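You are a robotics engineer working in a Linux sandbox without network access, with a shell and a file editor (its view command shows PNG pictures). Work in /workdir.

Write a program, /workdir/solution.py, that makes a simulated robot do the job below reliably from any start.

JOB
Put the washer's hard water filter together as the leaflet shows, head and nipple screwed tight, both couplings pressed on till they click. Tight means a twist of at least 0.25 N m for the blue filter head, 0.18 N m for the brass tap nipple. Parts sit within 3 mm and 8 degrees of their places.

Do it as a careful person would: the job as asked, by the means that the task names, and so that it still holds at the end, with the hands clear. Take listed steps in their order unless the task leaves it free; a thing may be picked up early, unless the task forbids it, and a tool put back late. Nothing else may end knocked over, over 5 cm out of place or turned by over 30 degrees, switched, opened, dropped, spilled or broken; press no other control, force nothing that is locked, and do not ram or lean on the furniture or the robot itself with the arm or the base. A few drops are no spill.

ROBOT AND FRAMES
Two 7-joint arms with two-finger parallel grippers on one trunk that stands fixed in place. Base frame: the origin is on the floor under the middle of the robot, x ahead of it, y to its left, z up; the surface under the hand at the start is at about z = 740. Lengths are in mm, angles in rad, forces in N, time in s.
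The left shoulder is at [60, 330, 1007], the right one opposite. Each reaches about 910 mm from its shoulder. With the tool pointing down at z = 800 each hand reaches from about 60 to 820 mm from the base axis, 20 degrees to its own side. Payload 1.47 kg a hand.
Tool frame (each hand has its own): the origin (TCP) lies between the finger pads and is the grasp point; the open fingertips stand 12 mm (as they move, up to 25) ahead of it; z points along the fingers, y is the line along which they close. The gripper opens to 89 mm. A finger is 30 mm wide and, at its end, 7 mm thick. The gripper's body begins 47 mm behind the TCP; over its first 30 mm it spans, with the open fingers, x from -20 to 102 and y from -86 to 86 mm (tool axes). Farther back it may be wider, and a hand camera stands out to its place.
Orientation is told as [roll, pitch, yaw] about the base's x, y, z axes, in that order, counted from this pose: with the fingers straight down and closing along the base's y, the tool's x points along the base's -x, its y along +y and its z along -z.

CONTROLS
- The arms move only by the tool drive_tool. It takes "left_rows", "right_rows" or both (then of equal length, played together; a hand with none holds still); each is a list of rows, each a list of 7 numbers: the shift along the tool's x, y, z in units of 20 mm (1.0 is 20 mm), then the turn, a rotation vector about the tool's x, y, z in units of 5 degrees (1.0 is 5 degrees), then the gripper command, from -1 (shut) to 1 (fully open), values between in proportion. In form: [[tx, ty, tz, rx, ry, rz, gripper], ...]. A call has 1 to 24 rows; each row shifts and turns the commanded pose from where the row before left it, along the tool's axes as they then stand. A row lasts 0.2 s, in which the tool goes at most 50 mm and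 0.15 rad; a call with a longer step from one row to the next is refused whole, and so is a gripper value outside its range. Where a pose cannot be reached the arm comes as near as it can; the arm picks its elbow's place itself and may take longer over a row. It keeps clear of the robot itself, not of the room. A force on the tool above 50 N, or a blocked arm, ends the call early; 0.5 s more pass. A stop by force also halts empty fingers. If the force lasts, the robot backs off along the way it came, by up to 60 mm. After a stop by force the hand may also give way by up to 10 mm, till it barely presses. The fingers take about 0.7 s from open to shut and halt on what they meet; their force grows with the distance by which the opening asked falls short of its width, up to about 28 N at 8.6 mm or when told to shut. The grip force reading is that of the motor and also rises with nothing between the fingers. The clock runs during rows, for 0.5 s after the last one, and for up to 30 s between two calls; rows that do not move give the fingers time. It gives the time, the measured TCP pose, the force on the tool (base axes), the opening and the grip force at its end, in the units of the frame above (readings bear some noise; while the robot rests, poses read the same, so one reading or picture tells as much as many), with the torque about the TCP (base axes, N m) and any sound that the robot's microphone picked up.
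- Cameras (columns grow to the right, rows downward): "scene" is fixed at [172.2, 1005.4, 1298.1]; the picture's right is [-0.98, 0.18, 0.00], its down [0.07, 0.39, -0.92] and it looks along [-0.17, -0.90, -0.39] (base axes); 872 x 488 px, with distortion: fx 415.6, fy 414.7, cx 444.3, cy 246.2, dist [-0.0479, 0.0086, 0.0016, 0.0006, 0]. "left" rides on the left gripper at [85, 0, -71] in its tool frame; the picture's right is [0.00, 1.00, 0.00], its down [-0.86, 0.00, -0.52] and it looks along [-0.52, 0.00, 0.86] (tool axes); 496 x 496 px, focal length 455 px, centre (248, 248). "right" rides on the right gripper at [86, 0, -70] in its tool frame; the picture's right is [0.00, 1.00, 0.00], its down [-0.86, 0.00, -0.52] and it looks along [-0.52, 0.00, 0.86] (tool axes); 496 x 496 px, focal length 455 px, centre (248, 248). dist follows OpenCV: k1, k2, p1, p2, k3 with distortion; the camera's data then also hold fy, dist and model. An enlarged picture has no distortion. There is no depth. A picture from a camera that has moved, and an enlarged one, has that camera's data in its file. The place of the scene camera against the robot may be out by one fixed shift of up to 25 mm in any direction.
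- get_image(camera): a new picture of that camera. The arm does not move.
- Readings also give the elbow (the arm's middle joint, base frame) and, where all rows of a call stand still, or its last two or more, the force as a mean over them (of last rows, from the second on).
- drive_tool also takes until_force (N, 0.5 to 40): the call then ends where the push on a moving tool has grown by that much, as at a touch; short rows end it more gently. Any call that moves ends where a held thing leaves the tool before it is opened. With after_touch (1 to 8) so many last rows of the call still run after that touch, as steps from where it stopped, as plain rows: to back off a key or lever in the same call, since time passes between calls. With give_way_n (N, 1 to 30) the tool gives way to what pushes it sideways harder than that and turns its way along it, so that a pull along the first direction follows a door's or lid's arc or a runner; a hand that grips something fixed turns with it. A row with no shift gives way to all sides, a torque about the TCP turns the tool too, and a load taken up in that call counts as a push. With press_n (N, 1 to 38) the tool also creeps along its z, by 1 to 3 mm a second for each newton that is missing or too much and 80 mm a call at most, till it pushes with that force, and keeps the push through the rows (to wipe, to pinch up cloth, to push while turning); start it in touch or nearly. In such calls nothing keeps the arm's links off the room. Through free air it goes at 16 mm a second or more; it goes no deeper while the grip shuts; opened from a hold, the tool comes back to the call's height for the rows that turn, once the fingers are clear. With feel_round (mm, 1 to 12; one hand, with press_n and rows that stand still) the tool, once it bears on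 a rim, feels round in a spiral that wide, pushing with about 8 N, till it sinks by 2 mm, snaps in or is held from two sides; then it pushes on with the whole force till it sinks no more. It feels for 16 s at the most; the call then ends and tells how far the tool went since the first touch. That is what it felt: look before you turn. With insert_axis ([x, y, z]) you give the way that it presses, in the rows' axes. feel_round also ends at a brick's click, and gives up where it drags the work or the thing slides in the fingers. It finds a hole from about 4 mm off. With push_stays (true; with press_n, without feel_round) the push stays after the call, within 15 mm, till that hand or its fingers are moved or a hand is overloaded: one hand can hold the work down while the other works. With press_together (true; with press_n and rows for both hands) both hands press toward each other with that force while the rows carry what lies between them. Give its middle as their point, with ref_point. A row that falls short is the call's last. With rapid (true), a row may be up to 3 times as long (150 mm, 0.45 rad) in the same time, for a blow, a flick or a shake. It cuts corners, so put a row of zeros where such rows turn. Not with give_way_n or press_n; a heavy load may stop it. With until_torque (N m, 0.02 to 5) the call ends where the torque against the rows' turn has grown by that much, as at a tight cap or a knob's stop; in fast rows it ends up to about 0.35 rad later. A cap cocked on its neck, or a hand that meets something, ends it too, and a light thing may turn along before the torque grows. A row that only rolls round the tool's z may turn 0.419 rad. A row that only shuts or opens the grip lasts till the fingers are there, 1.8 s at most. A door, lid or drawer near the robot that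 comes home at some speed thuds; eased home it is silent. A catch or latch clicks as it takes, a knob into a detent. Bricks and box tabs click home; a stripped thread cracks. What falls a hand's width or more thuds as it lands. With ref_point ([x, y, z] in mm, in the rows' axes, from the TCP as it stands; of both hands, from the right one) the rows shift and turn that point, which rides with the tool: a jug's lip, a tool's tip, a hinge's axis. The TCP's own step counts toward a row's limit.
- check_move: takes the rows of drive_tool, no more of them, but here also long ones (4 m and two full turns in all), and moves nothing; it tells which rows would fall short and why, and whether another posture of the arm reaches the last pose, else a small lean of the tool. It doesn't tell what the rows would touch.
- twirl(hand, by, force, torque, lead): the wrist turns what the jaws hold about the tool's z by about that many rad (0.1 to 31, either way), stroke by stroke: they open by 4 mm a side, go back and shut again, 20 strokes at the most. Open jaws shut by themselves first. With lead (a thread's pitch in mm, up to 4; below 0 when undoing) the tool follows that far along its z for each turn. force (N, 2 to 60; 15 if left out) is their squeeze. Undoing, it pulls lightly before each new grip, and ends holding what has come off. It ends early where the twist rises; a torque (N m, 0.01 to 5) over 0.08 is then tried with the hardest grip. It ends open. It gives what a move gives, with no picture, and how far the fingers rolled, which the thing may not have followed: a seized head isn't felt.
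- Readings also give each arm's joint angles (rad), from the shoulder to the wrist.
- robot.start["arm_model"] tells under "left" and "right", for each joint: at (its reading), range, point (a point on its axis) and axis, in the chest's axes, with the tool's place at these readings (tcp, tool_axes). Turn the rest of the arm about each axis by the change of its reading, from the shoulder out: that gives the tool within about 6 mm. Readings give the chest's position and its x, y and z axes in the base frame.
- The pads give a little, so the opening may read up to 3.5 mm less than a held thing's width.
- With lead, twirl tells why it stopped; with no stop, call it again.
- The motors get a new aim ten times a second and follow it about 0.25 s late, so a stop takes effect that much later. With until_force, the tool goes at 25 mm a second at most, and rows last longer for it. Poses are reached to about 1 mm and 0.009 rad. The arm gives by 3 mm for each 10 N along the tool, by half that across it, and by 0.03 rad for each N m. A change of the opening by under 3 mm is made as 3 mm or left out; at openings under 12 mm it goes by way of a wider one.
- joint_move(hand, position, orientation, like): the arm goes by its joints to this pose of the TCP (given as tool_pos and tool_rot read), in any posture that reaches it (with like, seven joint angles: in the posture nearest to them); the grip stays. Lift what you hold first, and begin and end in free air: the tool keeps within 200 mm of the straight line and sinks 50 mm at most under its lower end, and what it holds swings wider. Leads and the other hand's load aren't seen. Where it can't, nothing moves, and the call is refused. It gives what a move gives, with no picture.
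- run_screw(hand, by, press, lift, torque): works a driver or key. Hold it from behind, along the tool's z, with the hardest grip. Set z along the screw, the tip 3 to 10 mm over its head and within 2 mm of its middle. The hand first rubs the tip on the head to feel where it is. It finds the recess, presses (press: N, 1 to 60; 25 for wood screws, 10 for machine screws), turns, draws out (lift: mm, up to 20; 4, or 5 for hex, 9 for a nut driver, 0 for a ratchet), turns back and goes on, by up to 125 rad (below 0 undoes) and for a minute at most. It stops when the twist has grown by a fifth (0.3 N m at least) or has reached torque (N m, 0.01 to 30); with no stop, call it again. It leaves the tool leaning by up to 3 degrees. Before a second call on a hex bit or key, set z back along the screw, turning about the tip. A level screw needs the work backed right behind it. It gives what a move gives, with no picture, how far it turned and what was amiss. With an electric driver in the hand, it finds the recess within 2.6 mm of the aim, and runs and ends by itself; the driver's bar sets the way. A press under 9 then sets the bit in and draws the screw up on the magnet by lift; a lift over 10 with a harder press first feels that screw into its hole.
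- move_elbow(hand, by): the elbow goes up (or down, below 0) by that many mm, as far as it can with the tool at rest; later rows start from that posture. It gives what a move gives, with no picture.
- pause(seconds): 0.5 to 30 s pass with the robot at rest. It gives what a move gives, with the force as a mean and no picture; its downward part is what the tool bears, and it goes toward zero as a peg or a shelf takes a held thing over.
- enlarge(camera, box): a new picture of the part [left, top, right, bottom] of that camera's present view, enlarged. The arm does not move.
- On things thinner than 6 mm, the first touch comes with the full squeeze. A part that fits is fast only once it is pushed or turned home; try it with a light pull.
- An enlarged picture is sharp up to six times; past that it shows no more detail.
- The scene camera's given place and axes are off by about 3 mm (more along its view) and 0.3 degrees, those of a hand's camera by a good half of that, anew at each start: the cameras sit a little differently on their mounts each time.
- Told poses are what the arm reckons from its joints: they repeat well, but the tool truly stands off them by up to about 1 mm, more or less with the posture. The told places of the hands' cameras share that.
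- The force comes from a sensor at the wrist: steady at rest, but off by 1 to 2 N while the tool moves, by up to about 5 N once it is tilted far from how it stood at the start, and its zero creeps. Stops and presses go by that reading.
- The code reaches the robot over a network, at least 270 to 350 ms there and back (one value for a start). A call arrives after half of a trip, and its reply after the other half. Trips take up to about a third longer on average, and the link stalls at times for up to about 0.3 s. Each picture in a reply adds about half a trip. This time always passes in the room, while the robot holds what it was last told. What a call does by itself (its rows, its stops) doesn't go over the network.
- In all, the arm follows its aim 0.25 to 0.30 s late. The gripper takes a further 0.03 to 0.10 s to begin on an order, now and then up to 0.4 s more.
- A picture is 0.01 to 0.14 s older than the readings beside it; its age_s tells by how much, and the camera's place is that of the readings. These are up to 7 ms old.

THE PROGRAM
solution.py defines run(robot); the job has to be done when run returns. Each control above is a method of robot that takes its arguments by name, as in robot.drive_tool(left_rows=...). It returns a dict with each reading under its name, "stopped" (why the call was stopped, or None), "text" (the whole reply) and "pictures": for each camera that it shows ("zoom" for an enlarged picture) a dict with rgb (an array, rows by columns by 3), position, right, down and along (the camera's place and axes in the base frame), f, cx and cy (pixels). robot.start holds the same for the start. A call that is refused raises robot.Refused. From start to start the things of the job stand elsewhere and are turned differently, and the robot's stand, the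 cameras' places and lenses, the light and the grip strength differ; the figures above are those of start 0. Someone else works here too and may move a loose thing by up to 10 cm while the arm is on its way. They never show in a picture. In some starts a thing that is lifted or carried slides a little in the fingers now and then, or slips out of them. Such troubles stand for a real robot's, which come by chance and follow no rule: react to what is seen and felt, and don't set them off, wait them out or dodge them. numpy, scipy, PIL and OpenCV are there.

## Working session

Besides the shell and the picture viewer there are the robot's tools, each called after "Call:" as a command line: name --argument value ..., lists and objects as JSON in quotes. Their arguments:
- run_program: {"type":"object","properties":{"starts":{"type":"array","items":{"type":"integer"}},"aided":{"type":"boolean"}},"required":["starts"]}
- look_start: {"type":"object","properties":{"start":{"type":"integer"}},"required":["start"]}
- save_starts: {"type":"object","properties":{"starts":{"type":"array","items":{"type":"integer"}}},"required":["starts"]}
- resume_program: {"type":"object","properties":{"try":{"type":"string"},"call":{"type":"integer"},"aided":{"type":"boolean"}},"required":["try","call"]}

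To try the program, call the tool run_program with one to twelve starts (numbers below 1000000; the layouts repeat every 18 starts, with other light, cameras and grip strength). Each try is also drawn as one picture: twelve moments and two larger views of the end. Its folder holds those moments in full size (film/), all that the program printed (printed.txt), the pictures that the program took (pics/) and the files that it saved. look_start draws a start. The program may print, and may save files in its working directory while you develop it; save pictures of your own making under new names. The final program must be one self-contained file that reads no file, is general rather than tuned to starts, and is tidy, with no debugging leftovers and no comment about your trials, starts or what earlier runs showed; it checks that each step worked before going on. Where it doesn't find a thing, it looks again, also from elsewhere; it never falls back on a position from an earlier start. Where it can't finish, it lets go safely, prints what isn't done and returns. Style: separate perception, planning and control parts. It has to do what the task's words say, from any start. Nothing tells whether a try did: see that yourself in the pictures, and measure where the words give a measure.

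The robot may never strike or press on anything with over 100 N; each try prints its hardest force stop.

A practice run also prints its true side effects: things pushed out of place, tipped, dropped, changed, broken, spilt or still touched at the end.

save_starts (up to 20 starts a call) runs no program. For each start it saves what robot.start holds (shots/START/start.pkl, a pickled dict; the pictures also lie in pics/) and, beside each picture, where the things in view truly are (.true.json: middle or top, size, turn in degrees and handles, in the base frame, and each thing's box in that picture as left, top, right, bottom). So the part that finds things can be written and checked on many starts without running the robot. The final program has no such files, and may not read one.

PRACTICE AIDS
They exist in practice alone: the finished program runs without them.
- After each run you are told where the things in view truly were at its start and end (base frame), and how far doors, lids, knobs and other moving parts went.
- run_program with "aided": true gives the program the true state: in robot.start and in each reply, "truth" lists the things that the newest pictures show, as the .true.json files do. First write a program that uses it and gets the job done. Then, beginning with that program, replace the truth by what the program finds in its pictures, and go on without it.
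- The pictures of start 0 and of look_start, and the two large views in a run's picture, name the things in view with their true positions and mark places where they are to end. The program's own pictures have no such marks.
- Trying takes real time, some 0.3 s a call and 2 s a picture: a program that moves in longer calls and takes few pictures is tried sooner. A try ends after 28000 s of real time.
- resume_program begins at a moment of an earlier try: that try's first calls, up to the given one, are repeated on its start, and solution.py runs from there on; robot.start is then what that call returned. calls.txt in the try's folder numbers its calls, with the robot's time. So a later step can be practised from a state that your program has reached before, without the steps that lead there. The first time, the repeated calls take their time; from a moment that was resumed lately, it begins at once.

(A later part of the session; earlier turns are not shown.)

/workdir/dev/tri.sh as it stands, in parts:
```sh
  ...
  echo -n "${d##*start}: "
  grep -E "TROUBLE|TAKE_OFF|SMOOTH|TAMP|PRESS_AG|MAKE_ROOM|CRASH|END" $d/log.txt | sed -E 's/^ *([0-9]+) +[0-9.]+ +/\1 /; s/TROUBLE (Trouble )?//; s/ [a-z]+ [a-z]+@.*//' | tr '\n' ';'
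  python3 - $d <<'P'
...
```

Call:
run_program --starts '[1,2,4,7,9,12]' --aided true

```text
start 1: the program ran to its end; ended at 310 s after 166 calls; force stops 0; side effects: none; picture: runs/047_start1/film.png
truly, at the start (base frame, mm): clear filter bowl middle [410.0, -29.0, 791.0], turned 119.0 degrees; steel strainer middle [657.0, -140.0, 746.0], turned -144.0 degrees; white pleated cartridge middle [466.0, 210.0, 758.0], turned -83.0 degrees; green divider middle [405.0, -309.0, 746.0], turned -61.0 degrees; orange descaler cartridge middle [448.0, 105.0, 753.0], turned 14.0 degrees; black sealing ring middle [554.0, 54.0, 755.0], turned -90.0 degrees; red screen washer middle [561.0, -92.0, 747.0], turned -81.0 degrees; blue filter head middle [521.0, -156.0, 755.0], turned -173.0 degrees; brass tap nipple middle [390.0, -167.0, 754.0], turned -122.0 degrees; yellow hose coupling middle [489.0, -326.0, 752.0], turned -106.0 degrees; grey hose coupling middle [615.0, -241.0, 752.0], turned -144.0 degrees; wooden ring rest middle [554.0, 54.0, 746.0], turned -90.0 degrees
truly, at the end (base frame, mm): clear filter bowl middle [446.0, -21.0, 791.0], turned 74.0 degrees; steel strainer middle [440.0, -40.0, 758.0], turned -157.0 degrees; white pleated cartridge middle [610.0, 179.0, 759.0], turned -61.0 degrees; green divider middle [596.0, -339.0, 746.0], turned -149.0 degrees; orange descaler cartridge middle [448.0, 105.0, 753.0], turned 14.0 degrees; black sealing ring middle [552.0, 52.0, 755.0], turned -89.0 degrees; red screen washer middle [561.0, -92.0, 747.0], turned -81.0 degrees; blue filter head middle [573.0, 96.0, 761.0], turned -91.0 degrees; brass tap nipple middle [390.0, -167.0, 754.0], turned -122.0 degrees;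 yellow hose coupling middle [489.0, -326.0, 752.0], turned -106.0 degrees; grey hose coupling middle [615.0, -241.0, 752.0], turned -144.0 degrees
Trying again: no clear way for the left hand.
Trying again: no clear way for the left hand.
While clearing up: no way to put the steel strainer down.
Trying again: no way to handle the white cartridge.
Trying again: no way to handle the white cartridge.
Trying again: no way to handle the white cartridge.
Trying again: no way to handle the white cartridge.
Trying again: no way to handle the white cartridge.
Trying again: no way to handle the white cartridge.
Trying again: no way to handle the white cartridge.
Trying again: no way to handle the white cartridge.
Giving up: too many tries.
Not fitted: white cartridge, green divider, orange cartridge, sealing ring, filter head, screen washer, tap nipple, yellow coupling, grey coupling.

start 2: the program ran to its end; ended at 378 s after 186 calls; force stops 0; side effects: none; picture: runs/047_start2/film.png
truly, at the start (base frame, mm): clear filter bowl middle [487.0, -245.0, 791.0], turned -97.0 degrees; steel strainer middle [621.0, -31.0, 746.0], turned 12.0 degrees; white pleated cartridge middle [395.0, 6.0, 758.0], turned 134.0 degrees; green divider middle [518.0, 36.0, 746.0], turned 99.0 degrees; orange descaler cartridge middle [634.0, 185.0, 753.0], turned 106.0 degrees; black sealing ring middle [610.0, 77.0, 755.0], turned -82.0 degrees; red screen washer middle [549.0, -69.0, 747.0], turned -42.0 degrees; blue filter head middle [678.0, -250.0, 755.0], turned -15.0 degrees; brass tap nipple middle [679.0, -73.0, 754.0], turned 85.0 degrees; yellow hose coupling middle [501.0, -346.0, 752.0], turned 24.0 degrees; grey hose coupling middle [394.0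, -89.0, 752.0], turned 152.0 degrees; wooden ring rest middle [610.0, 77.0, 746.0], turned -82.0 degrees; white guide roller middle [640.0, 420.0, 748.0], turned -90.0 degrees
truly, at the end (base frame, mm): clear filter bowl middle [446.0, 140.0, 791.0], turned 79.0 degrees; steel strainer middle [442.0, 120.0, 758.0], turned 21.0 degrees; white pleated cartridge middle [507.0, -160.0, 759.0], turned 63.0 degrees; green divider middle [457.0, 54.0, 746.0], turned 95.0 degrees; orange descaler cartridge middle [634.0, 185.0, 753.0], turned 106.0 degrees; black sealing ring middle [610.0, 77.0, 755.0], turned -82.0 degrees; red screen washer middle [549.0, -69.0, 747.0], turned -42.0 degrees; blue filter head middle [640.0, -339.0, 755.0], turned -46.0 degrees; brass tap nipple middle [679.0, -73.0, 754.0], turned 85.0 degrees; yellow hose coupling middle [501.0, -346.0, 752.0], turned 24.0 degrees; grey hose coupling middle [394.0, -89.0, 752.0], turned 152.0 degrees
capsize green divider the fingers missed the green divider
capsize filter head no clear way for the right hand
Trying again: the steel strainer is not where it was.
Trying again: the fingers missed the white cartridge.
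Trying again: the white cartridge is not where it was.
Trying again: the fingers met something on their way to the white cartridge.
Trying again: the white cartridge is not where it was.
Trying again: no way to handle the white cartridge.
Trying again: no way to handle the white cartridge.
Trying again: no way to handle the white cartridge.
Trying again: no way to handle the white cartridge.
Giving up: too many tries.
Not fitted: white cartridge, green divider, orange cartridge, sealing ring, filter head, screen washer, tap nipple, yellow coupling, grey coupling.

start 4: the program ran to its end; ended at 996 s after 519 calls; force stops 0; side effects: none; picture: runs/047_start4/film.png
truly, at the start (base frame, mm): clear filter bowl middle [603.0, -294.0, 791.0], turned -89.0 degrees; steel strainer middle [609.0, -168.0, 746.0], turned 10.0 degrees; white pleated cartridge middle [487.0, -291.0, 758.0], turned -59.0 degrees; green divider middle [670.0, -219.0, 746.0], turned -1.0 degrees; orange descaler cartridge middle [504.0, -207.0, 753.0], turned 176.0 degrees; black sealing ring middle [652.0, -2.0, 755.0], turned -69.0 degrees; red screen washer middle [693.0, -492.0, 747.0], turned 164.0 degrees; blue filter head middle [510.0, -437.0, 755.0], turned 42.0 degrees; brass tap nipple middle [755.0, -292.0, 754.0], turned -52.0 degrees; yellow hose coupling middle [476.0, -42.0, 752.0], turned 95.0 degrees; grey hose coupling middle [517.0, -141.0, 752.0], turned -164.0 degrees; wooden ring rest middle [652.0, -2.0, 746.0], turned -69.0 degrees
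truly, at the end (base frame, mm): clear filter bowl middle [523.0, 79.0, 791.0], turned 77.0 degrees; steel strainer middle [519.0, 59.0, 758.0], turned 17.0 degrees; white pleated cartridge middle [518.0, 60.0, 782.0], turned -59.0 degrees; green divider middle [518.0, 59.0, 806.0], turned 169.0 degrees; orange descaler cartridge middle [518.0, 60.0, 825.0], turned -180.0 degrees; black sealing ring middle [518.0, 59.0, 828.0], turned -62.0 degrees; red screen washer middle [693.0, -492.0, 747.0], turned 164.0 degrees; blue filter head middle [592.0, -192.0, 761.0], turned 29.0 degrees; brass tap nipple middle [755.0, -292.0, 754.0], turned -52.0 degrees; yellow hose coupling middle [476.0, -42.0, 752.0], turned 95.0 degrees; grey hose coupling middle [517.0, -141.0, 752.0], turned -164.0 degrees
capsize steel strainer no clear way for the right hand
Trying again: no clear way for the left hand.
Trying again: no clear way for the left hand.
Trying again: no clear way for the left hand.
Trying again: the fingers met something on their way to the green divider.
Trying again: the filter head is not where it was.
Trying again: the filter head is not where it was.
Trying again: the filter head is not where it was.
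Trying again: the filter head is not where it was.
Trying again: the filter head is not where it was.
Trying again: the filter head is not where it was.
Trying again: the filter head is not where it was.
Trying again: the filter head is not where it was.
Giving up: too many tries.
Not fitted: filter head, screen washer, tap nipple, yellow coupling, grey coupling.

start 7: the program ran to its end; ended at 629 s after 320 calls; force stops 0; side effects: none; picture: runs/047_start7/film.png
truly, at the start (base frame, mm): clear filter bowl middle [551.0, -101.0, 791.0], turned 41.0 degrees; steel strainer middle [428.0, -184.0, 746.0], turned 60.0 degrees; white pleated cartridge middle [589.0, 191.0, 758.0], turned -177.0 degrees; green divider middle [382.0, 59.0, 746.0], turned -66.0 degrees; orange descaler cartridge middle [669.0, -173.0, 753.0], turned 135.0 degrees; black sealing ring middle [717.0, 7.0, 755.0], turned -120.0 degrees; red screen washer middle [373.0, -126.0, 747.0], turned 120.0 degrees; blue filter head middle [537.0, 30.0, 755.0], turned 124.0 degrees; brass tap nipple middle [748.0, -89.0, 754.0], turned 107.0 degrees; yellow hose coupling middle [558.0, -245.0, 752.0], turned 148.0 degrees; grey hose coupling middle [549.0, -403.0, 752.0], turned 104.0 degrees
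truly, at the end (base frame, mm): clear filter bowl middle [482.0, 0.0, 791.0], turned 74.0 degrees; steel strainer middle [477.0, -19.0, 758.0], turned 74.0 degrees; white pleated cartridge middle [477.0, -19.0, 782.0], turned -177.0 degrees; green divider middle [477.0, -19.0, 806.0], turned -59.0 degrees; orange descaler cartridge middle [476.0, -19.0, 825.0], turned 135.0 degrees; black sealing ring middle [476.0, -18.0, 828.0], turned -121.0 degrees; red screen washer middle [373.0, -126.0, 747.0], turned 120.0 degrees; blue filter head middle [606.0, -285.0, 761.0], turned -123.0 degrees; brass tap nipple middle [748.0, -89.0, 754.0], turned 107.0 degrees; yellow hose coupling middle [558.0, -245.0, 752.0], turned 148.0 degrees; grey hose coupling middle [549.0, -403.0, 752.0], turned 104.0 degrees
Trying again: no clear way for the left hand.
Trying again: no clear way for the right hand.
Trying again: the filter head is not where it was.
Trying again: no clear way for the right hand.
Trying again: the filter head is not where it was.
Trying again: the filter head is not where it was.
Trying again: no way to handle the filter head.
Trying again: no way to handle the filter head.
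Trying again: no way to handle the filter head.
Trying again: no way to handle the filter head.
Giving up: too many tries.
Not fitted: filter head, screen washer, tap nipple, yellow coupling, grey coupling.

start 9: the program ran to its end; ended at 897 s after 429 calls; force stops 0; side effects: none; picture: runs/047_start9/film.png
truly, at the start (base frame, mm): clear filter bowl middle [473.0, -362.0, 791.0], turned 57.0 degrees; steel strainer middle [448.0, 104.0, 746.0], turned 106.0 degrees; white pleated cartridge middle [400.0, -25.0, 758.0], turned 108.0 degrees; green divider middle [521.0, -232.0, 746.0], turned -121.0 degrees; orange descaler cartridge middle [585.0, 201.0, 753.0], turned -41.0 degrees; black sealing ring middle [607.0, 67.0, 755.0], turned -74.0 degrees; red screen washer middle [454.0, 16.0, 747.0], turned -67.0 degrees; blue filter head middle [615.0, -146.0, 755.0], turned 11.0 degrees; brass tap nipple middle [543.0, -75.0, 754.0], turned 125.0 degrees; yellow hose coupling middle [407.0, -156.0, 752.0], turned 172.0 degrees; grey hose coupling middle [527.0, -170.0, 752.0], turned -109.0 degrees; wooden ring rest middle [607.0, 67.0, 746.0], turned -74.0 degrees
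truly, at the end (base frame, mm): clear filter bowl middle [385.0, 196.0, 791.0], turned 77.0 degrees; steel strainer middle [380.0, 177.0, 758.0], turned 104.0 degrees; white pleated cartridge middle [380.0, 177.0, 782.0], turned 118.0 degrees; green divider middle [380.0, 177.0, 806.0], turned 46.0 degrees; orange descaler cartridge middle [380.0, 177.0, 825.0], turned -43.0 degrees; black sealing ring middle [380.0, 176.0, 828.0], turned -74.0 degrees; red screen washer middle [454.0, 16.0, 747.0], turned -67.0 degrees; blue filter head middle [564.0, -356.0, 756.0], turned -68.0 degrees; yellow hose coupling middle [407.0, -156.0, 752.0], turned 172.0 degrees; grey hose coupling middle [527.0, -170.0, 752.0], turned -109.0 degrees
Trying again: stopped in row 3 (right hand): the held thing left the tool; the commanded pose is now the measured one.
While clearing up: the filter bowl has slipped.
Trying again: the filter bowl has slipped.
Trying again: the filter bowl is not where it was.
Trying again: the filter head is not where it was.
Trying again: the filter head is not where it was.
Trying again: the filter head is not where it was.
Trying again: no clear way for the left hand.
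Trying again: the filter head is not where it was.
Trying again: the filter head is not where it was.
Trying again: the filter head is not where it was.
Trying again: the filter head has slipped.
Giving up: too many tries.
Not fitted: filter head, screen washer, tap nipple, yellow coupling, grey coupling.

start 12: the program ran to its end; ended at 313 s after 143 calls; force stops 0; side effects: none; picture: runs/047_start12/film.png
truly, at the start (base frame, mm): clear filter bowl middle [508.0, -300.0, 791.0], turned 99.0 degrees; steel strainer middle [556.0, 55.0, 746.0], turned -25.0 degrees; white pleated cartridge middle [455.0, 23.0, 758.0], turned 173.0 degrees; green divider middle [439.0, -47.0, 746.0], turned -24.0 degrees; orange descaler cartridge middle [659.0, -246.0, 753.0], turned 178.0 degrees; black sealing ring middle [558.0, -87.0, 755.0], turned -94.0 degrees; red screen washer middle [376.0, -409.0, 747.0], turned -71.0 degrees; blue filter head middle [488.0, -448.0, 755.0], turned -47.0 degrees; brass tap nipple middle [609.0, -510.0, 754.0], turned 134.0 degrees; yellow hose coupling middle [519.0, -174.0, 752.0], turned 111.0 degrees; grey hose coupling middle [433.0, -114.0, 752.0], turned -65.0 degrees; wooden ring rest middle [558.0, -87.0, 746.0], turned -94.0 degrees; leaflet middle [810.0, -171.0, 873.0], turned -90.0 degrees
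truly, at the end (base frame, mm): clear filter bowl middle [444.0, 160.0, 791.0], turned 75.0 degrees; steel strainer middle [438.0, 140.0, 758.0], turned -15.0 degrees; white pleated cartridge middle [446.0, 10.0, 758.0], turned 173.0 degrees; green divider middle [439.0, -47.0, 746.0], turned -24.0 degrees; orange descaler cartridge middle [659.0, -246.0, 753.0], turned 178.0 degrees; black sealing ring middle [558.0, -87.0, 755.0], turned -94.0 degrees; red screen washer middle [376.0, -409.0, 747.0], turned -71.0 degrees; blue filter head middle [488.0, -448.0, 755.0], turned -47.0 degrees; brass tap nipple middle [609.0, -510.0, 754.0], turned 134.0 degrees; yellow hose coupling middle [519.0, -174.0, 752.0], turned 111.0 degrees; grey hose coupling middle [433.0, -114.0, 752.0], turned -65.0 degrees
capsize green divider the fingers met something on their way to the green divider
capsize filter head 
Trying again: the fingers met something on their way to the steel strainer.
Trying again: the steel strainer is not where it was.
Trying again: the fingers met something on their way to the white cartridge.
Trying again: no way to handle the white cartridge.
Trying again: no way to handle the white cartridge.
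Trying again: no way to handle the white cartridge.
Trying again: no way to handle the white cartridge.
Trying again: no way to handle the white cartridge.
Trying again: no way to handle the white cartridge.
Trying again: no way to handle the white cartridge.
Giving up: too many tries.
Not fitted: white cartridge, green divider, orange cartridge, sealing ring, filter head, screen washer, tap nipple, yellow coupling, grey coupling.
```

```bash
cd /workdir; for s in 12 2 1; do echo == $s; grep -n "white cart\|TROUBLE\|TAKE\|SET_DOWN" runs/047_start$s/log.txt | sed -E 's/^[0-9]+: *//; s/ moved \[[^]]*\]//; s/  +/ /g' | cut -c1-150 | uniq -f2 | head -42; done
```

```text
== 12
9 7.1 identify p7 white cartridge m0.67 at [724.2 26.4 758.5] tilt 96.9 h89 err [269.2 3.4 0.5] true tilt 0
10 7.1 identify p8 white cartridge m0.59 at [234.7 302.1 758.5] tilt 92.1 h0 err [-220.3 279.1 0.5] true tilt 0
11 7.1 identify p9 white cartridge m0.46 at [232.1 196.4 758.5] tilt 91.4 h7 err [-222.9 173.4 0.5] true tilt 0
31 68.3 identify p24 white cartridge m0.56 at [ 553.9 -312.8 758.5] tilt 89.8 h90 err [ 98.9 -335.8 0.5] true tilt 0
33 83.9 TAKE left green divider cost 28.8
39 99.6 TROUBLE Trouble the fingers met something on their way to the green divider
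41 104.0 TAKE right filter head cost 32.6
45 111.7 TROUBLE Replan 
47 116.7 TAKE right filter bowl cost 6.2
54 130.8 SET_DOWN right filter bowl@[440. 140. 791.] t0 h75
69 155.6 TAKE left steel strainer cost 12.9
73 166.9 TROUBLE Replan 
73 166.9 TAKE left steel strainer cost 12.7
77 175.6 TROUBLE Trouble the fingers met something on their way to the steel strainer
79 179.9 TAKE left steel strainer cost 14.0
84 192.9 TROUBLE Trouble the steel strainer is not where it was
91 205.7 identify p39 white cartridge m0.78 at [446.3 10.8 758. ] tilt 0.0 h0 err [0.3 0.8 0. ] true tilt 0
102 232.4 TAKE left steel strainer cost 0.4
123 264.5 FIT white cartridge
123 264.5 TAKE left white cartridge cost 40.2
126 271.0 recheck p50 white cartridge m0.61 at [728.6 22.5 758.5] tilt 88.0 h93 err [282.6 12.5 0.5] true tilt 0
128 276.6 TROUBLE Trouble the fingers met something on their way to the white cartridge
130 280.9 FIT white cartridge
130 280.9 TROUBLE NoWay no way to handle the white cartridge
132 285.4 FIT white cartridge
132 285.4 MAKE_ROOM white cartridge
132 285.4 TROUBLE NoWay no way to handle the white cartridge
134 289.9 FIT white cartridge
134 289.9 TROUBLE NoWay no way to handle the white cartridge
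136 294.2 FIT white cartridge
136 294.2 TROUBLE NoWay no way to handle the white cartridge
138 298.4 FIT white cartridge
138 298.4 MAKE_ROOM white cartridge
138 298.4 TROUBLE NoWay no way to handle the white cartridge
140 302.7 FIT white cartridge
140 302.7 TROUBLE NoWay no way to handle the white cartridge
142 307.0 FIT white cartridge
142 307.0 TROUBLE NoWay no way to handle the white cartridge
== 2
9 5.5 identify p6 white cartridge m0.63 at [768.3 84.8 758.5] tilt 90.3 h92 err [373.3 78.8 0.5] true tilt 0
13 5.5 identify p10 white cartridge m0.60 at [236. 298.8 758.5] tilt 92.8 h-2 err [-159. 292.8 0.5] true tilt 0
14 5.5 identify p11 white cartridge m0.52 at [236.1 234.2 758.5] tilt 90.5 h6 err [-158.9 228.2 0.5] true tilt 0
15 5.5 identify p12 white cartridge m0.56 at [238.9 330.1 758.5] tilt 91.8 h-1 err [-156.1 324.1 0.5] true tilt 0
24 51.2 identify p18 white cartridge m0.48 at [ 814.9 -307.3 758.5] tilt 95.8 h79 err [ 419.9 -313.3 0.5] true tilt 0
28 72.0 identify p20 white cartridge m0.58 at [ 518. -206.9 758.5] tilt 90.1 h112 err [ 123. -212.9 0.5] true tilt 0
32 80.3 identify p23 white cartridge m0.52 at [ 816. -304.2 758.5] tilt 93.4 h88 err [ 421. -310.2 0.5] true tilt 0
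32 80.3 TAKE right green divider cost 28.2
38 104.9 TROUBLE Trouble the fingers missed the green divider
40 109.4 TAKE right filter head cost 26.8
48 125.2 SET_DOWN right filter head@[ 640. -340. 767.5] t102 h-90
53 134.0 TROUBLE NoWay no clear way for the right hand
53 134.0 SET_DOWN right filter head@[ 640. -340. 755.5] t0 h90
57 141.8 TAKE right filter bowl cost 5.3
64 156.1 SET_DOWN right filter bowl@[440. 120. 791.] t0 h75
79 181.8 TAKE right steel strainer cost 12.4
91 202.6 SET_DOWN right steel strainer@[ 500. -160. 759.9] t74 h150
107 236.3 TAKE left steel strainer cost 1.6
110 242.4 TROUBLE Trouble the steel strainer is not where it was
118 257.0 TAKE right steel strainer cost 0.7
139 293.7 FIT white cartridge
139 293.7 TAKE left white cartridge cost 39.1
144 306.4 recheck p47 white cartridge m0.58 at [762.9 87.3 758.5] tilt 86.8 h100 err [255.9 247.3 -0.5] true tilt 90
147 313.9 TROUBLE Trouble the fingers missed the white cartridge
149 318.4 FIT white cartridge
149 318.4 TAKE left white cartridge cost 6.8
153 328.0 recheck p48 white cartridge m0.37 at [779.2 85.7 758.5] tilt 90.9 h169 err [272.2 245.7 -0.5] true tilt 90
153 328.0 TROUBLE Trouble the white cartridge is not where it was
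155 333.2 FIT white cartridge
155 333.2 MAKE_ROOM white cartridge
159 337.1 identify p50 white cartridge m0.62 at [779.8 89.2 758.5] tilt 92.6 h92 err [272.8 249.2 -0.5] true tilt 90
159 337.1 TAKE left white cartridge cost 23.0
162 344.7 recheck p51 white cartridge m0.56 at [778.2 90. 758.5] tilt 91.3 h92 err [271.2 250. -0.5] true tilt 90
164 348.7 TROUBLE Trouble the fingers met something on their way to the white cartridge
166 353.2 FIT white cartridge
166 353.2 TAKE left white cartridge cost 21.6
169 359.4 recheck p52 white cartridge m0.44 at [786.8 96.4 758.5] tilt 86.7 h3 err [279.8 256.4 -0.5] true tilt 90
169 359.4 TROUBLE Trouble the white cartridge is not where it was
171 364.7 FIT white cartridge
175 371.7 identify p54 white cartridge m0.63 at [789. 86.1 758.5] tilt 92.2 h90 err [282. 246.1 -0.5] true tilt 90
175 371.7 TROUBLE NoWay no way to handle the white cartridge
175 371.7 FIT white cartridge
== 1
10 3.9 identify p8 white cartridge m0.61 at [767.4 112. 758.5] tilt 88.2 h90 err [301.4 -98. 0.5] true tilt 0
11 3.9 identify p9 white cartridge m0.53 at [440.3 -78.5 758.5] tilt 89.5 h45 err [ -25.7 -288.5 0.5] true tilt 0
13 3.9 identify p11 white cartridge m0.46 at [237.9 87.2 758.5] tilt 91.9 h1 err [-228.1 -122.8 0.5] true tilt 0
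28 57.7 identify p20 white cartridge m0.60 at [ 741.8 -272. 758.5] tilt 91.9 h84 err [ 275.8 -482. 0.5] true tilt 0
28 57.7 TAKE right green divider cost 34.6
35 86.7 SET_DOWN right green divider@[ 580. -340. 757.9] t102 h-120
42 102.7 TAKE left filter head cost 26.6
50 121.1 SET_DOWN left filter head@[580. 180. 767.5] t102 h-120
56 135.3 TAKE left filter bowl cost 2.9
63 148.5 SET_DOWN left filter bowl@[440. -40. 791.] t0 h75
79 177.3 TAKE left steel strainer cost 12.4
84 189.6 TROUBLE Replan 
84 189.6 TAKE left steel strainer cost 12.5
91 200.6 SET_DOWN left steel strainer@[540. 180. 759.9] t74 h-120
95 207.5 TROUBLE NoWay no clear way for the left hand
95 207.5 SET_DOWN left steel strainer@[540. 180. 746.] t180 h60
99 215.5 TAKE left steel strainer cost 12.2
107 226.9 SET_DOWN left steel strainer@[620. 180. 759.9] t74 h-90
111 233.6 TROUBLE NoWay no clear way for the left hand
111 233.6 TROUBLE NoWay no way to put the steel strainer down
116 239.7 TAKE right steel strainer cost 0.4
138 278.5 FIT white cartridge
138 278.5 TROUBLE NoWay no way to handle the white cartridge
140 283.8 SET_DOWN left steel strainer@[620. 180. 755.7] t116 h30
146 297.9 FIT white cartridge
146 297.9 TROUBLE NoWay no way to handle the white cartridge
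148 302.4 FIT white cartridge
148 302.4 MAKE_ROOM white cartridge
148 302.4 TROUBLE NoWay no way to handle the white cartridge
150 306.8 FIT white cartridge
150 306.8 TROUBLE NoWay no way to handle the white cartridge
150 306.8 FIT white cartridge
150 306.8 TROUBLE NoWay no way to handle the white cartridge
150 306.8 FIT white cartridge
150 306.8 MAKE_ROOM white cartridge
150 306.8 TROUBLE NoWay no way to handle the white cartridge
150 306.8 FIT white cartridge
150 306.8 TROUBLE NoWay no way to handle the white cartridge
150 306.8 FIT white cartridge
150 306.8 TROUBLE NoWay no way to handle the white cartridge
```

```bash
cd /workdir; ls; wc -l src/*; ls dev bak; cat dev/build.sh
```

```text
bak
dev
pics
runs
shots
solution.py
src
start0
   129 src/0_head.py
   285 src/1_parts.py
   511 src/2_perception.py
   569 src/3_planning.py
   615 src/4_control.py
   153 src/5_job.py
  2262 total
bak:
solution_clean_a.py
src_042
src_across
src_wall

dev:
ab.py
base.py
base2.py
build.sh
calib.py
capsized.py
ck.py
col.py
fake.py
geo0.py
layouts.py
lg.sh
mk.py
mont.py
moved.py
pt.py
resume.sh
rooms.pkl
sheet.py
show.py
solid0.py
stats.py
t1.py
t2.py
trace.py
tri.py
tri.sh
#!/bin/bash
# usage: build.sh [tries]  (no argument: the clean program)
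cd /workdir; cat src/[0-5]_*.py > solution.py
if [ -n "$1" ]; then cat dev/trace.py >> solution.py; echo "_TRIES = $1" >> solution.py; fi
python3 -c "import ast,sys; ast.parse(open('/workdir/solution.py').read())" && wc -l solution.py
```

```bash
cd /workdir; cat src/0_head.py src/1_parts.py
```

```text
"""Put the washer's hard water filter together, in the order of its leaflet.

Sections: geometry, the parts, perception, planning, control, the job.
Lengths are in mm and angles in rad; places are in the base frame unless said otherwise.
"""
from collections import Counter
from contextlib import suppress
from dataclasses import dataclass, field, replace
from functools import cached_property, lru_cache
from itertools import cycle, islice, product
from operator import attrgetter

import cv2
import numpy as np
from scipy import ndimage
from scipy.optimize import least_squares
from scipy.spatial.transform import Rotation

# =====================================================================================
# Geometry
# =====================================================================================

TABLE = 740.0
UP = np.array([0.0, 0.0, 1.0])
TOOL_DOWN = np.diag([-1.0, 1.0, -1.0])
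DEG = np.pi / 180
HEADINGS = np.arange(0, 360, 15) * DEG


class Trouble(Exception):
    """Something did not go as planned; the step may be tried again."""


class NoWay(Trouble):
    """The planner finds no way to do it."""


class Hidden(Trouble):
    """What marks a seat does not show in the picture."""


class Replan(Trouble):
    """A close look showed a thing otherwise than it was planned for."""


def unit(v):
    v = np.asarray(v, float)
    return v / np.maximum(np.linalg.norm(v, axis=-1, keepdims=True), 1e-12)


def level(heading):
    """The level unit vector with this heading."""
    return np.array([np.cos(heading), np.sin(heading), 0.0])


def heading_of(v):
    return float(np.arctan2(v[1], v[0]))


def wrap(angle):
    return (angle + np.pi) % (2 * np.pi) - np.pi


def at_height(point, z):
    return np.array([point[0], point[1], z], float)


def level_distance(a, b):
    return float(np.hypot(a[0] - b[0], a[1] - b[1]))


def turn(rotation_vector):
    return Rotation.from_rotvec(rotation_vector).as_matrix()


def turn_between(start, end):
    """The rotation vector, in base axes, that takes one orientation to another."""
    return Rotation.from_matrix(end @ start.T).as_rotvec()


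def angle_between(a, b):
    return float(np.arccos(np.clip(unit(a) @ unit(b), -1, 1)))


@dataclass(frozen=True)
class Pose:
    """A place and an orientation, whose columns are the x, y and z axes."""

    p: np.ndarray
    R: np.ndarray

    def __matmul__(self, other):
        return Pose(self.p + self.R @ other.p, self.R @ other.R)

    def inverse(self):
        return Pose(-self.R.T @ self.p, self.R.T)

    def apply(self, points):
        return self.p + np.asarray(points, float) @ self.R.T

    def shifted(self, by):
        return Pose(self.p + by, self.R)

    def rolled(self, angle):
        return Pose(self.p, self.R @ turn(angle * UP))

    @property
    def z(self):
        return self.R[:, 2]


def tilted(heading, tilt=0.0):
    """The orientation whose z axis leans by `tilt` from the vertical toward `heading`."""
    return turn(heading * UP) @ turn([0.0, tilt, 0.0])


def tool_axes(heading, lean=0.0, side=0.0):
    """A tool that points down with its camera toward `heading`.

    With `lean` the hand leans toward its camera, with `side` toward one of its fingers.
    """
    return tilted(heading, lean) @ turn([np.pi + side, 0.0, 0.0])


def finger_reach(opening):
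    """How far the fingertips stand ahead of the TCP; they swing on parallel links."""
    return np.sqrt(55.0 ** 2 - (np.asarray(opening) / 2 - 9.04) ** 2) - 30.04


# =====================================================================================
# The parts
# =====================================================================================

PAINTS = ("blue", "green", "red", "orange", "brass", "yellow", "white", "steel", "grey", "black", "wood")
BLUE, GREEN, RED, ORANGE, BRASS, YELLOW, WHITE, STEEL, GREY, BLACK, WOOD = range(len(PAINTS))
ANY = -1


@dataclass
class Features:
    """What a shape shows to an eye: points on edges, on painted faces and just outside it."""

    edges: np.ndarray
    tangents: np.ndarray
    faces: np.ndarray
    paints: np.ndarray
    fringe: np.ndarray

    def moved(self, pose):
        return Features(pose.apply(self.edges), self.tangents @ pose.R.T,
                        pose.apply(self.faces), self.paints, pose.apply(self.fringe))

    def kept(self, test):
        edge, face = test(self.edges), test(self.faces)
        return Features(self.edges[edge], self.tangents[edge], self.faces[face], self.paints[face],
                        self.fringe[test(self.fringe)])

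    @staticmethod
    def joined(pieces):
        return Features(*(np.concatenate(arrays) for arrays in zip(*(vars(p).values() for p in pieces))))


class Solid:
    """A solid of revolution about z.

    Its outline is a loop of (radius, height, paint): outward along the bottom, up the outside
    and back. The paint is that of the face which starts at that corner.
    """

    GRID = 0.1
    STEPS = np.concatenate([np.arange(0.5, 4, 0.5), np.arange(4, 64, 1.2)])

    def __init__(self, *outline):
        self.corners = np.array([corner[:2] for corner in outline], float)
        self.paints = np.array([corner[2] for corner in outline])
        self.sides = np.roll(self.corners, -1, 0) - self.corners
        self.normals = unit(self.sides[:, ::-1] * [1, -1])
        self.radius, self.height = self.corners.max(0)
        self.belly = self.corners[self.corners[:, 0] == self.radius, 1].mean()  # the height at which it is widest
        self.filled = np.zeros((int(self.height / self.GRID) + 20, int(self.radius / self.GRID) + 20), np.uint8)
        cv2.fillPoly(self.filled, [np.round((self.corners + [0, 1]) / self.GRID).astype(np.int32)], 1)
        self.filled = cv2.erode(self.filled, np.ones((3, 3), np.uint8))

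    def contains(self, points):
        rows = np.clip((points[..., 2] + 1) / self.GRID + 0.5, 0, self.filled.shape[0] - 1)
        columns = np.minimum(np.hypot(points[..., 0], points[..., 1]) / self.GRID + 0.5, self.filled.shape[1] - 1)
        return self.filled[rows.astype(int), columns.astype(int)] > 0

    def hides(self, points, eye, steps=STEPS):
        """Which points lie behind the solid; all in its own frame."""
        return self.contains(points[:, None] + unit(eye - points)[:, None] * steps[:, None]).any(1)

    def depth_below(self, axis):
        """How far the solid reaches below its origin when its axis points this way."""
        return float(np.max(self.corners[:, 0] * np.hypot(axis[0], axis[1]) - self.corners[:, 1] * axis[2]))

    def features(self, pose, eye):
        sight = eye - pose.p
        across = unit(np.cross(pose.z, sight + 1e-6))
        facing = Pose(pose.p, np.column_stack([np.cross(across, pose.z), across, pose.z]))
        bearing = round(angle_between(sight, pose.z) / (2 * DEG))
        return self._seen_from(bearing, round(8 * np.log(np.linalg.norm(sight)))).moved(facing)

    @lru_cache(maxsize=4000)
    def _seen_from(self, bearing, remoteness):
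        eye = np.exp(remoteness / 8) * np.array([np.sin(2 * DEG * bearing) + 1e-6, 0, np.cos(2 * DEG * bearing)])
        edges, tangents = self._edges(eye)
        faces, paints = self._faces(eye)
        middle = UP * self.height / 2
        outward = unit(np.cross(tangents, eye - edges))
        outward *= np.sign(np.sum(outward * (edges - middle), 1))[:, None]
        fringe = (edges + 3 * outward)[::2]
        fringe = fringe[~self.hides(fringe, eye, np.arange(-60, 60, 1.0))]
        return Features(edges, tangents, faces, paints, fringe).kept(lambda points: ~self.hides(points, eye))

    def _facing(self, side, radius, height, angles, eye):
        return self.normals[side, 0] * (eye[0] * np.cos(angles) - radius) + self.normals[side, 1] * (eye[2] - height)

    @staticmethod
    def around(radius, height, angles):
        return np.stack(np.broadcast_arrays(radius * np.cos(angles), radius * np.sin(angles), height), -1)

    def _edges(self, eye, spacing=1.3):
        points, tangents = [], []
        for i, (radius, height) in enumerate(self.corners):
            if radius > 1:
                angles = np.linspace(0, 2 * np.pi, int(2 * np.pi * radius / spacing), endpoint=False)
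                before, after = (self._facing(side, radius, height, angles, eye) > 0 for side in (i - 1, i))
                sharp = self.normals[i - 1] @ self.normals[i] < 0.8 or self.paints[i - 1] != self.paints[i]
                angles = angles[(before ^ after) | (before & after & sharp)]
                points.append(self.around(radius, height, angles))
                tangents.append(self.around(1.0, 0.0, angles + np.pi / 2))
            (outward, upward), length = self.normals[i], np.linalg.norm(self.sides[i])
            if outward > 0.1 and length > 1.5:
                cosine = (outward * radius - upward * (eye[2] - height)) / (outward * eye[0])
                for angle in (np.arccos(cosine), -np.arccos(cosine)) if abs(cosine) < 1 else ():
                    along = self.corners[i] + np.arange(spacing / 2, length, spacing)[:, None] * unit(self.sides[i])
                    points.append(self.around(along[:, 0], along[:, 1], angle))
                    tangents.append(self.around(*unit(self.sides[i]), np.full(len(along), angle)))
        return np.concatenate(points), np.concatenate(tangents)

    def _faces(self, eye, count=900):
        areas = (self.corners[:, 0] + self.sides[:, 0] / 2) * np.linalg.norm(self.sides, axis=1)
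        chance = np.random.default_rng(0)
        side = chance.choice(len(areas), count, p=areas / areas.sum())
        radius, height = (self.corners[side] + chance.uniform(0.1, 0.9, (count, 1)) * self.sides[side]).T
        angles = chance.uniform(0, 2 * np.pi, count)
        seen = self._facing(side, radius, height, angles, eye) > chance.random(count) * np.linalg.norm(eye)
        seen &= self.paints[side] != ANY
        return self.around(radius, height, angles)[seen], self.paints[side][seen]


def bossed_disc(paint):
    return Solid((5.6, 0, paint), (19, 0, paint), (19, 2.8, paint), (9, 2.8, paint), (9, 12, paint), (5.6, 12, ANY))


def cartridge(height, paint, side):
    return Solid((6.2, 0, paint), (18.5, 0, side), (18.5, height, paint), (6.2, height, ANY),
                 (5.5, height - 1, ANY), (5.5, 1, ANY))


def coupling(collar, body):
    return Solid((7.6, 0, collar), (13.2, 0, collar), (13.2, 17, collar), (11.1, 17, body), (11.1, 27, body),
                 (6.3, 31, body), (6.6, 36, body), (5.9, 46, body), (4, 46, ANY), (4, 18, ANY), (7.6, 18, ANY))


@dataclass(frozen=True, eq=False)
class Part:
    """A part of the filter. Its origin is the middle of its bottom face, as it is to be fitted."""

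    name: str
    shape: Solid
    key_paint: int
    width: float = 0.0  # between the fingers when it is taken upright
    tips: float = 0.0  # height of the fingertips over its origin in that grip
    girth: float = 0.0  # between the fingers when it is taken lying
    lies_at: tuple = ()  # tilts at which it can rest on its side or its top
    reversible: bool = False


STRAINER = Part("steel strainer", bossed_disc(STEEL), STEEL, 18.0, 5.5, 38.0, (np.pi,))
WHITE_CARTRIDGE = Part("white cartridge", cartridge(36, WHITE, STEEL), WHITE, 37.0, 22.0, 37.0, (90 * DEG,), True)
DIVIDER = Part("green divider", bossed_disc(GREEN), GREEN, 18.0, 5.5, 38.0, (np.pi,))
ORANGE_CARTRIDGE = Part("orange cartridge", cartridge(26, ORANGE, ORANGE), ORANGE, 37.0, 13.0, 37.0, (90 * DEG,), True)
RING = Part("sealing ring", Solid((23.8, 0, BLACK), (27.5, 0, BLACK), (27.5, 5, BLACK), (23.8, 5, BLACK)),
            BLACK, 9.0, -0.5, reversible=True)
HEAD = Part("filter head", Solid((23.5, 0, BLUE), (27.5, 0, BLUE), (27.5, 18.4, BLUE), (25.8, 20, BLUE),
                                 (14.6, 20, BLUE), (14.6, 31, BLUE), (11.2, 31, BLUE), (10.5, 30, BLUE),
                                 (10.5, 20, ANY), (0, 20, ANY), (0, 14, ANY), (23.5, 14, BLUE)),
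            BLUE, 55.0, 4.0, 55.0, (90 * DEG, 135 * DEG, np.pi))
WASHER = Part("screen washer", Solid((0, 0, RED), (9.9, 0, RED), (9.9, 2.9, RED), (5.7, 2.9, ANY), (5.7, 11, ANY),
                                     (4.6, 13, ANY), (2.5, 14, ANY), (0, 14, ANY)),
              RED, 11.4, 5.5, 19.8, (112 * DEG,))
NIPPLE = Part("tap nipple", Solid((4, 0, BRASS), (9.9, 0, BRASS), (9.9, 11, BRASS), (14, 11, BRASS),
                                  (14, 21.6, BRASS), (7, 21.6, BRASS), (7, 36.8, BRASS), (5.8, 38, BRASS),
                                  (4, 38, ANY)),
              BRASS, 28.0, 12.0, 28.0, (92 * DEG, 114 * DEG, 70 * DEG))
YELLOW_COUPLING = Part("yellow coupling", coupling(YELLOW, STEEL), YELLOW, 22.2, 18.5, 26.4, (100 * DEG,))
GREY_COUPLING = Part("grey coupling", coupling(GREY, GREY), GREY, 22.2, 18.5, 26.4, (100 * DEG,))

REST_HEIGHT, REST_RADIUS = 13.0, 36.0
RING_BORE, NECK_RADIUS = 23.8, 23.0
RING_WALL = 23.4  # from the ring's middle to the middle of a grip on its wall
BASE_HEIGHT, BASE_HALF_WIDTH, BASE_BACK, BASE_FRONT = 12.0, 29.0, -34.0, 74.0
SPIGOT_PLACE, SPIGOT_TOP = 56.0, 28.0
FLANGE_HEIGHT, ROD_HEIGHT, NECK_TOP, PORT_TOP = 83.0, 98.8, 102.0, 122.0
SPIGOT = Part("spigot", Solid((0, 0, ANY), (7, 0, BLUE), (7, 14.8, BLUE), (5.8, 16, BLUE), (3.8, 16, BLACK), (0, 16, ANY)), WOOD)
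FLANGE = Part("flange", Solid((23, 0, BLUE), (27.5, 0, BLUE), (27.5, 3, BLUE), (23, 3, ANY)), BLUE)
ROD = Part("rod", Solid((0, 0, ANY), (5, 0, ANY), (5, 1, WHITE), (3.2, 3, WHITE), (0, 3, ANY)), WHITE)
TUBE = Solid((0, 0, ANY), (23, 0, ANY), (23, 72, ANY), (0, 72, ANY))


class BowlShape:
    """The bowl: its origin is under the tube's axis and its x axis points to the spigot."""

    radius, height = 27.5, NECK_TOP

    def __init__(self):
        angles = np.linspace(0, np.pi / 2, 14)
        corners = [(BASE_FRONT, 1, 20.0), (BASE_BACK, 1, 14.0), (BASE_BACK, -1, 14.0), (BASE_FRONT, -1, 20.0)]
        loop = np.concatenate([
            np.array([x - np.sign(x) * r, y * (BASE_HALF_WIDTH - r), 0]) + Solid.around(r, 0.0, angles + i * np.pi / 2)
            for i, (x, y, r) in enumerate(corners)])
        loop = np.vstack([loop, loop[:1]])
        lengths = np.concatenate([[0], np.cumsum(np.linalg.norm(np.diff(loop, axis=0), axis=1))])
        self.rim = np.column_stack([np.interp(np.arange(0, lengths[-1], 1.6), lengths, c) for c in loop.T])
        self.along = unit(np.roll(self.rim, -1, 0) - np.roll(self.rim, 1, 0))
        self.deck = np.array([(x, y, BASE_HEIGHT) for x in np.arange(-26, 66, 5.0) for y in np.arange(-22.5, 23, 5)])

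    def features(self, pose, eye):
        eye = pose.inverse().apply(eye)
        outward = np.cross(self.along, UP)
        near = np.sum(outward * (eye - self.rim), 1) > 0
        outline = self.rim + np.where(near, 0.5, BASE_HEIGHT - 0.5)[:, None] * UP
        base = Features(outline, self.along, self.deck, np.full(len(self.deck), BLUE), (outline + 4 * outward)[::2])
        foot = UP * BASE_HEIGHT
        spigot = SPIGOT.shape.features(Pose(foot + [SPIGOT_PLACE, 0, 0], np.eye(3)), eye)
        low = Features.joined([base, replace(spigot, fringe=spigot.fringe[:0])])
        low = low.kept(lambda points: ~TUBE.hides(points - foot, eye - foot, np.arange(0, 150, 3.0)))
        flange = FLANGE.shape.features(Pose(UP * FLANGE_HEIGHT, np.eye(3)), eye)
        return Features.joined([low, replace(flange, fringe=flange.fringe[:0])]).moved(pose)


BOWL = Part("filter bowl", BowlShape(), BLUE, 55.0, 74.0)


@dataclass(frozen=True)
class Step:
    """A step of the leaflet. The heights are those of the part's origin over the table."""

    part: Part
    mouth: float  # where it meets the rim of its seat
    lodged: float  # how far the hand can lower it without force
    home: float
    pitch: float = 0.0  # of its thread
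    twist: float = 0.0  # N m to tighten it with
    clicks: bool = False

    @property
    def drops_in(self):
        """Whether the part falls into a hollow when it is let go."""
        return not (self.pitch or self.clicks or self.part is RING)


LEAFLET = (
    Step(STRAINER, NECK_TOP, NECK_TOP - STRAINER.tips, 12.0),
    Step(WHITE_CARTRIDGE, NECK_TOP, NECK_TOP - WHITE_CARTRIDGE.tips, 24.0),
    Step(DIVIDER, NECK_TOP, NECK_TOP - DIVIDER.tips, 60.0),
    Step(ORANGE_CARTRIDGE, NECK_TOP, NECK_TOP - ORANGE_CARTRIDGE.tips, 72.0),
    Step(RING, NECK_TOP, NECK_TOP - RING.tips, 86.0),
    Step(HEAD, NECK_TOP, 100.0, 91.0, pitch=3.0, twist=0.45),
    Step(WASHER, PORT_TOP, PORT_TOP - WASHER.tips, 110.5),
    Step(NIPPLE, PORT_TOP, 120.0, 113.0, pitch=1.8, twist=0.3),
    Step(YELLOW_COUPLING, 151.0, 146.0, 135.0, clicks=True),
    Step(GREY_COUPLING, SPIGOT_TOP, 23.0, 12.0, clicks=True),
)


@dataclass(frozen=True)
class Thing:
    """A part where it is believed to be; `match` tells how well a picture bore that out."""

    part: Part
    pose: Pose
    match: float = 0.0

    @property
    def middle(self):
        return self.pose.p + self.pose.z * self.part.shape.height / 2

    @property
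    def tilt(self):
        return angle_between(self.pose.z, UP)

    @property
    def upright(self):
        return self.tilt < 30 * DEG

    @property
    def capsized(self):
        return self.tilt > 125 * DEG

    @property
    def raised(self):
        """Whether a ring lies on its rest, not on the table."""
        return self.pose.p[2] > TABLE + REST_HEIGHT / 2

    @property
    def heading(self):
        """Where the top of a thing on the table leans to, or where the bowl's spigot is."""
        return heading_of(np.cross(self.pose.R[:, 1], UP))
```

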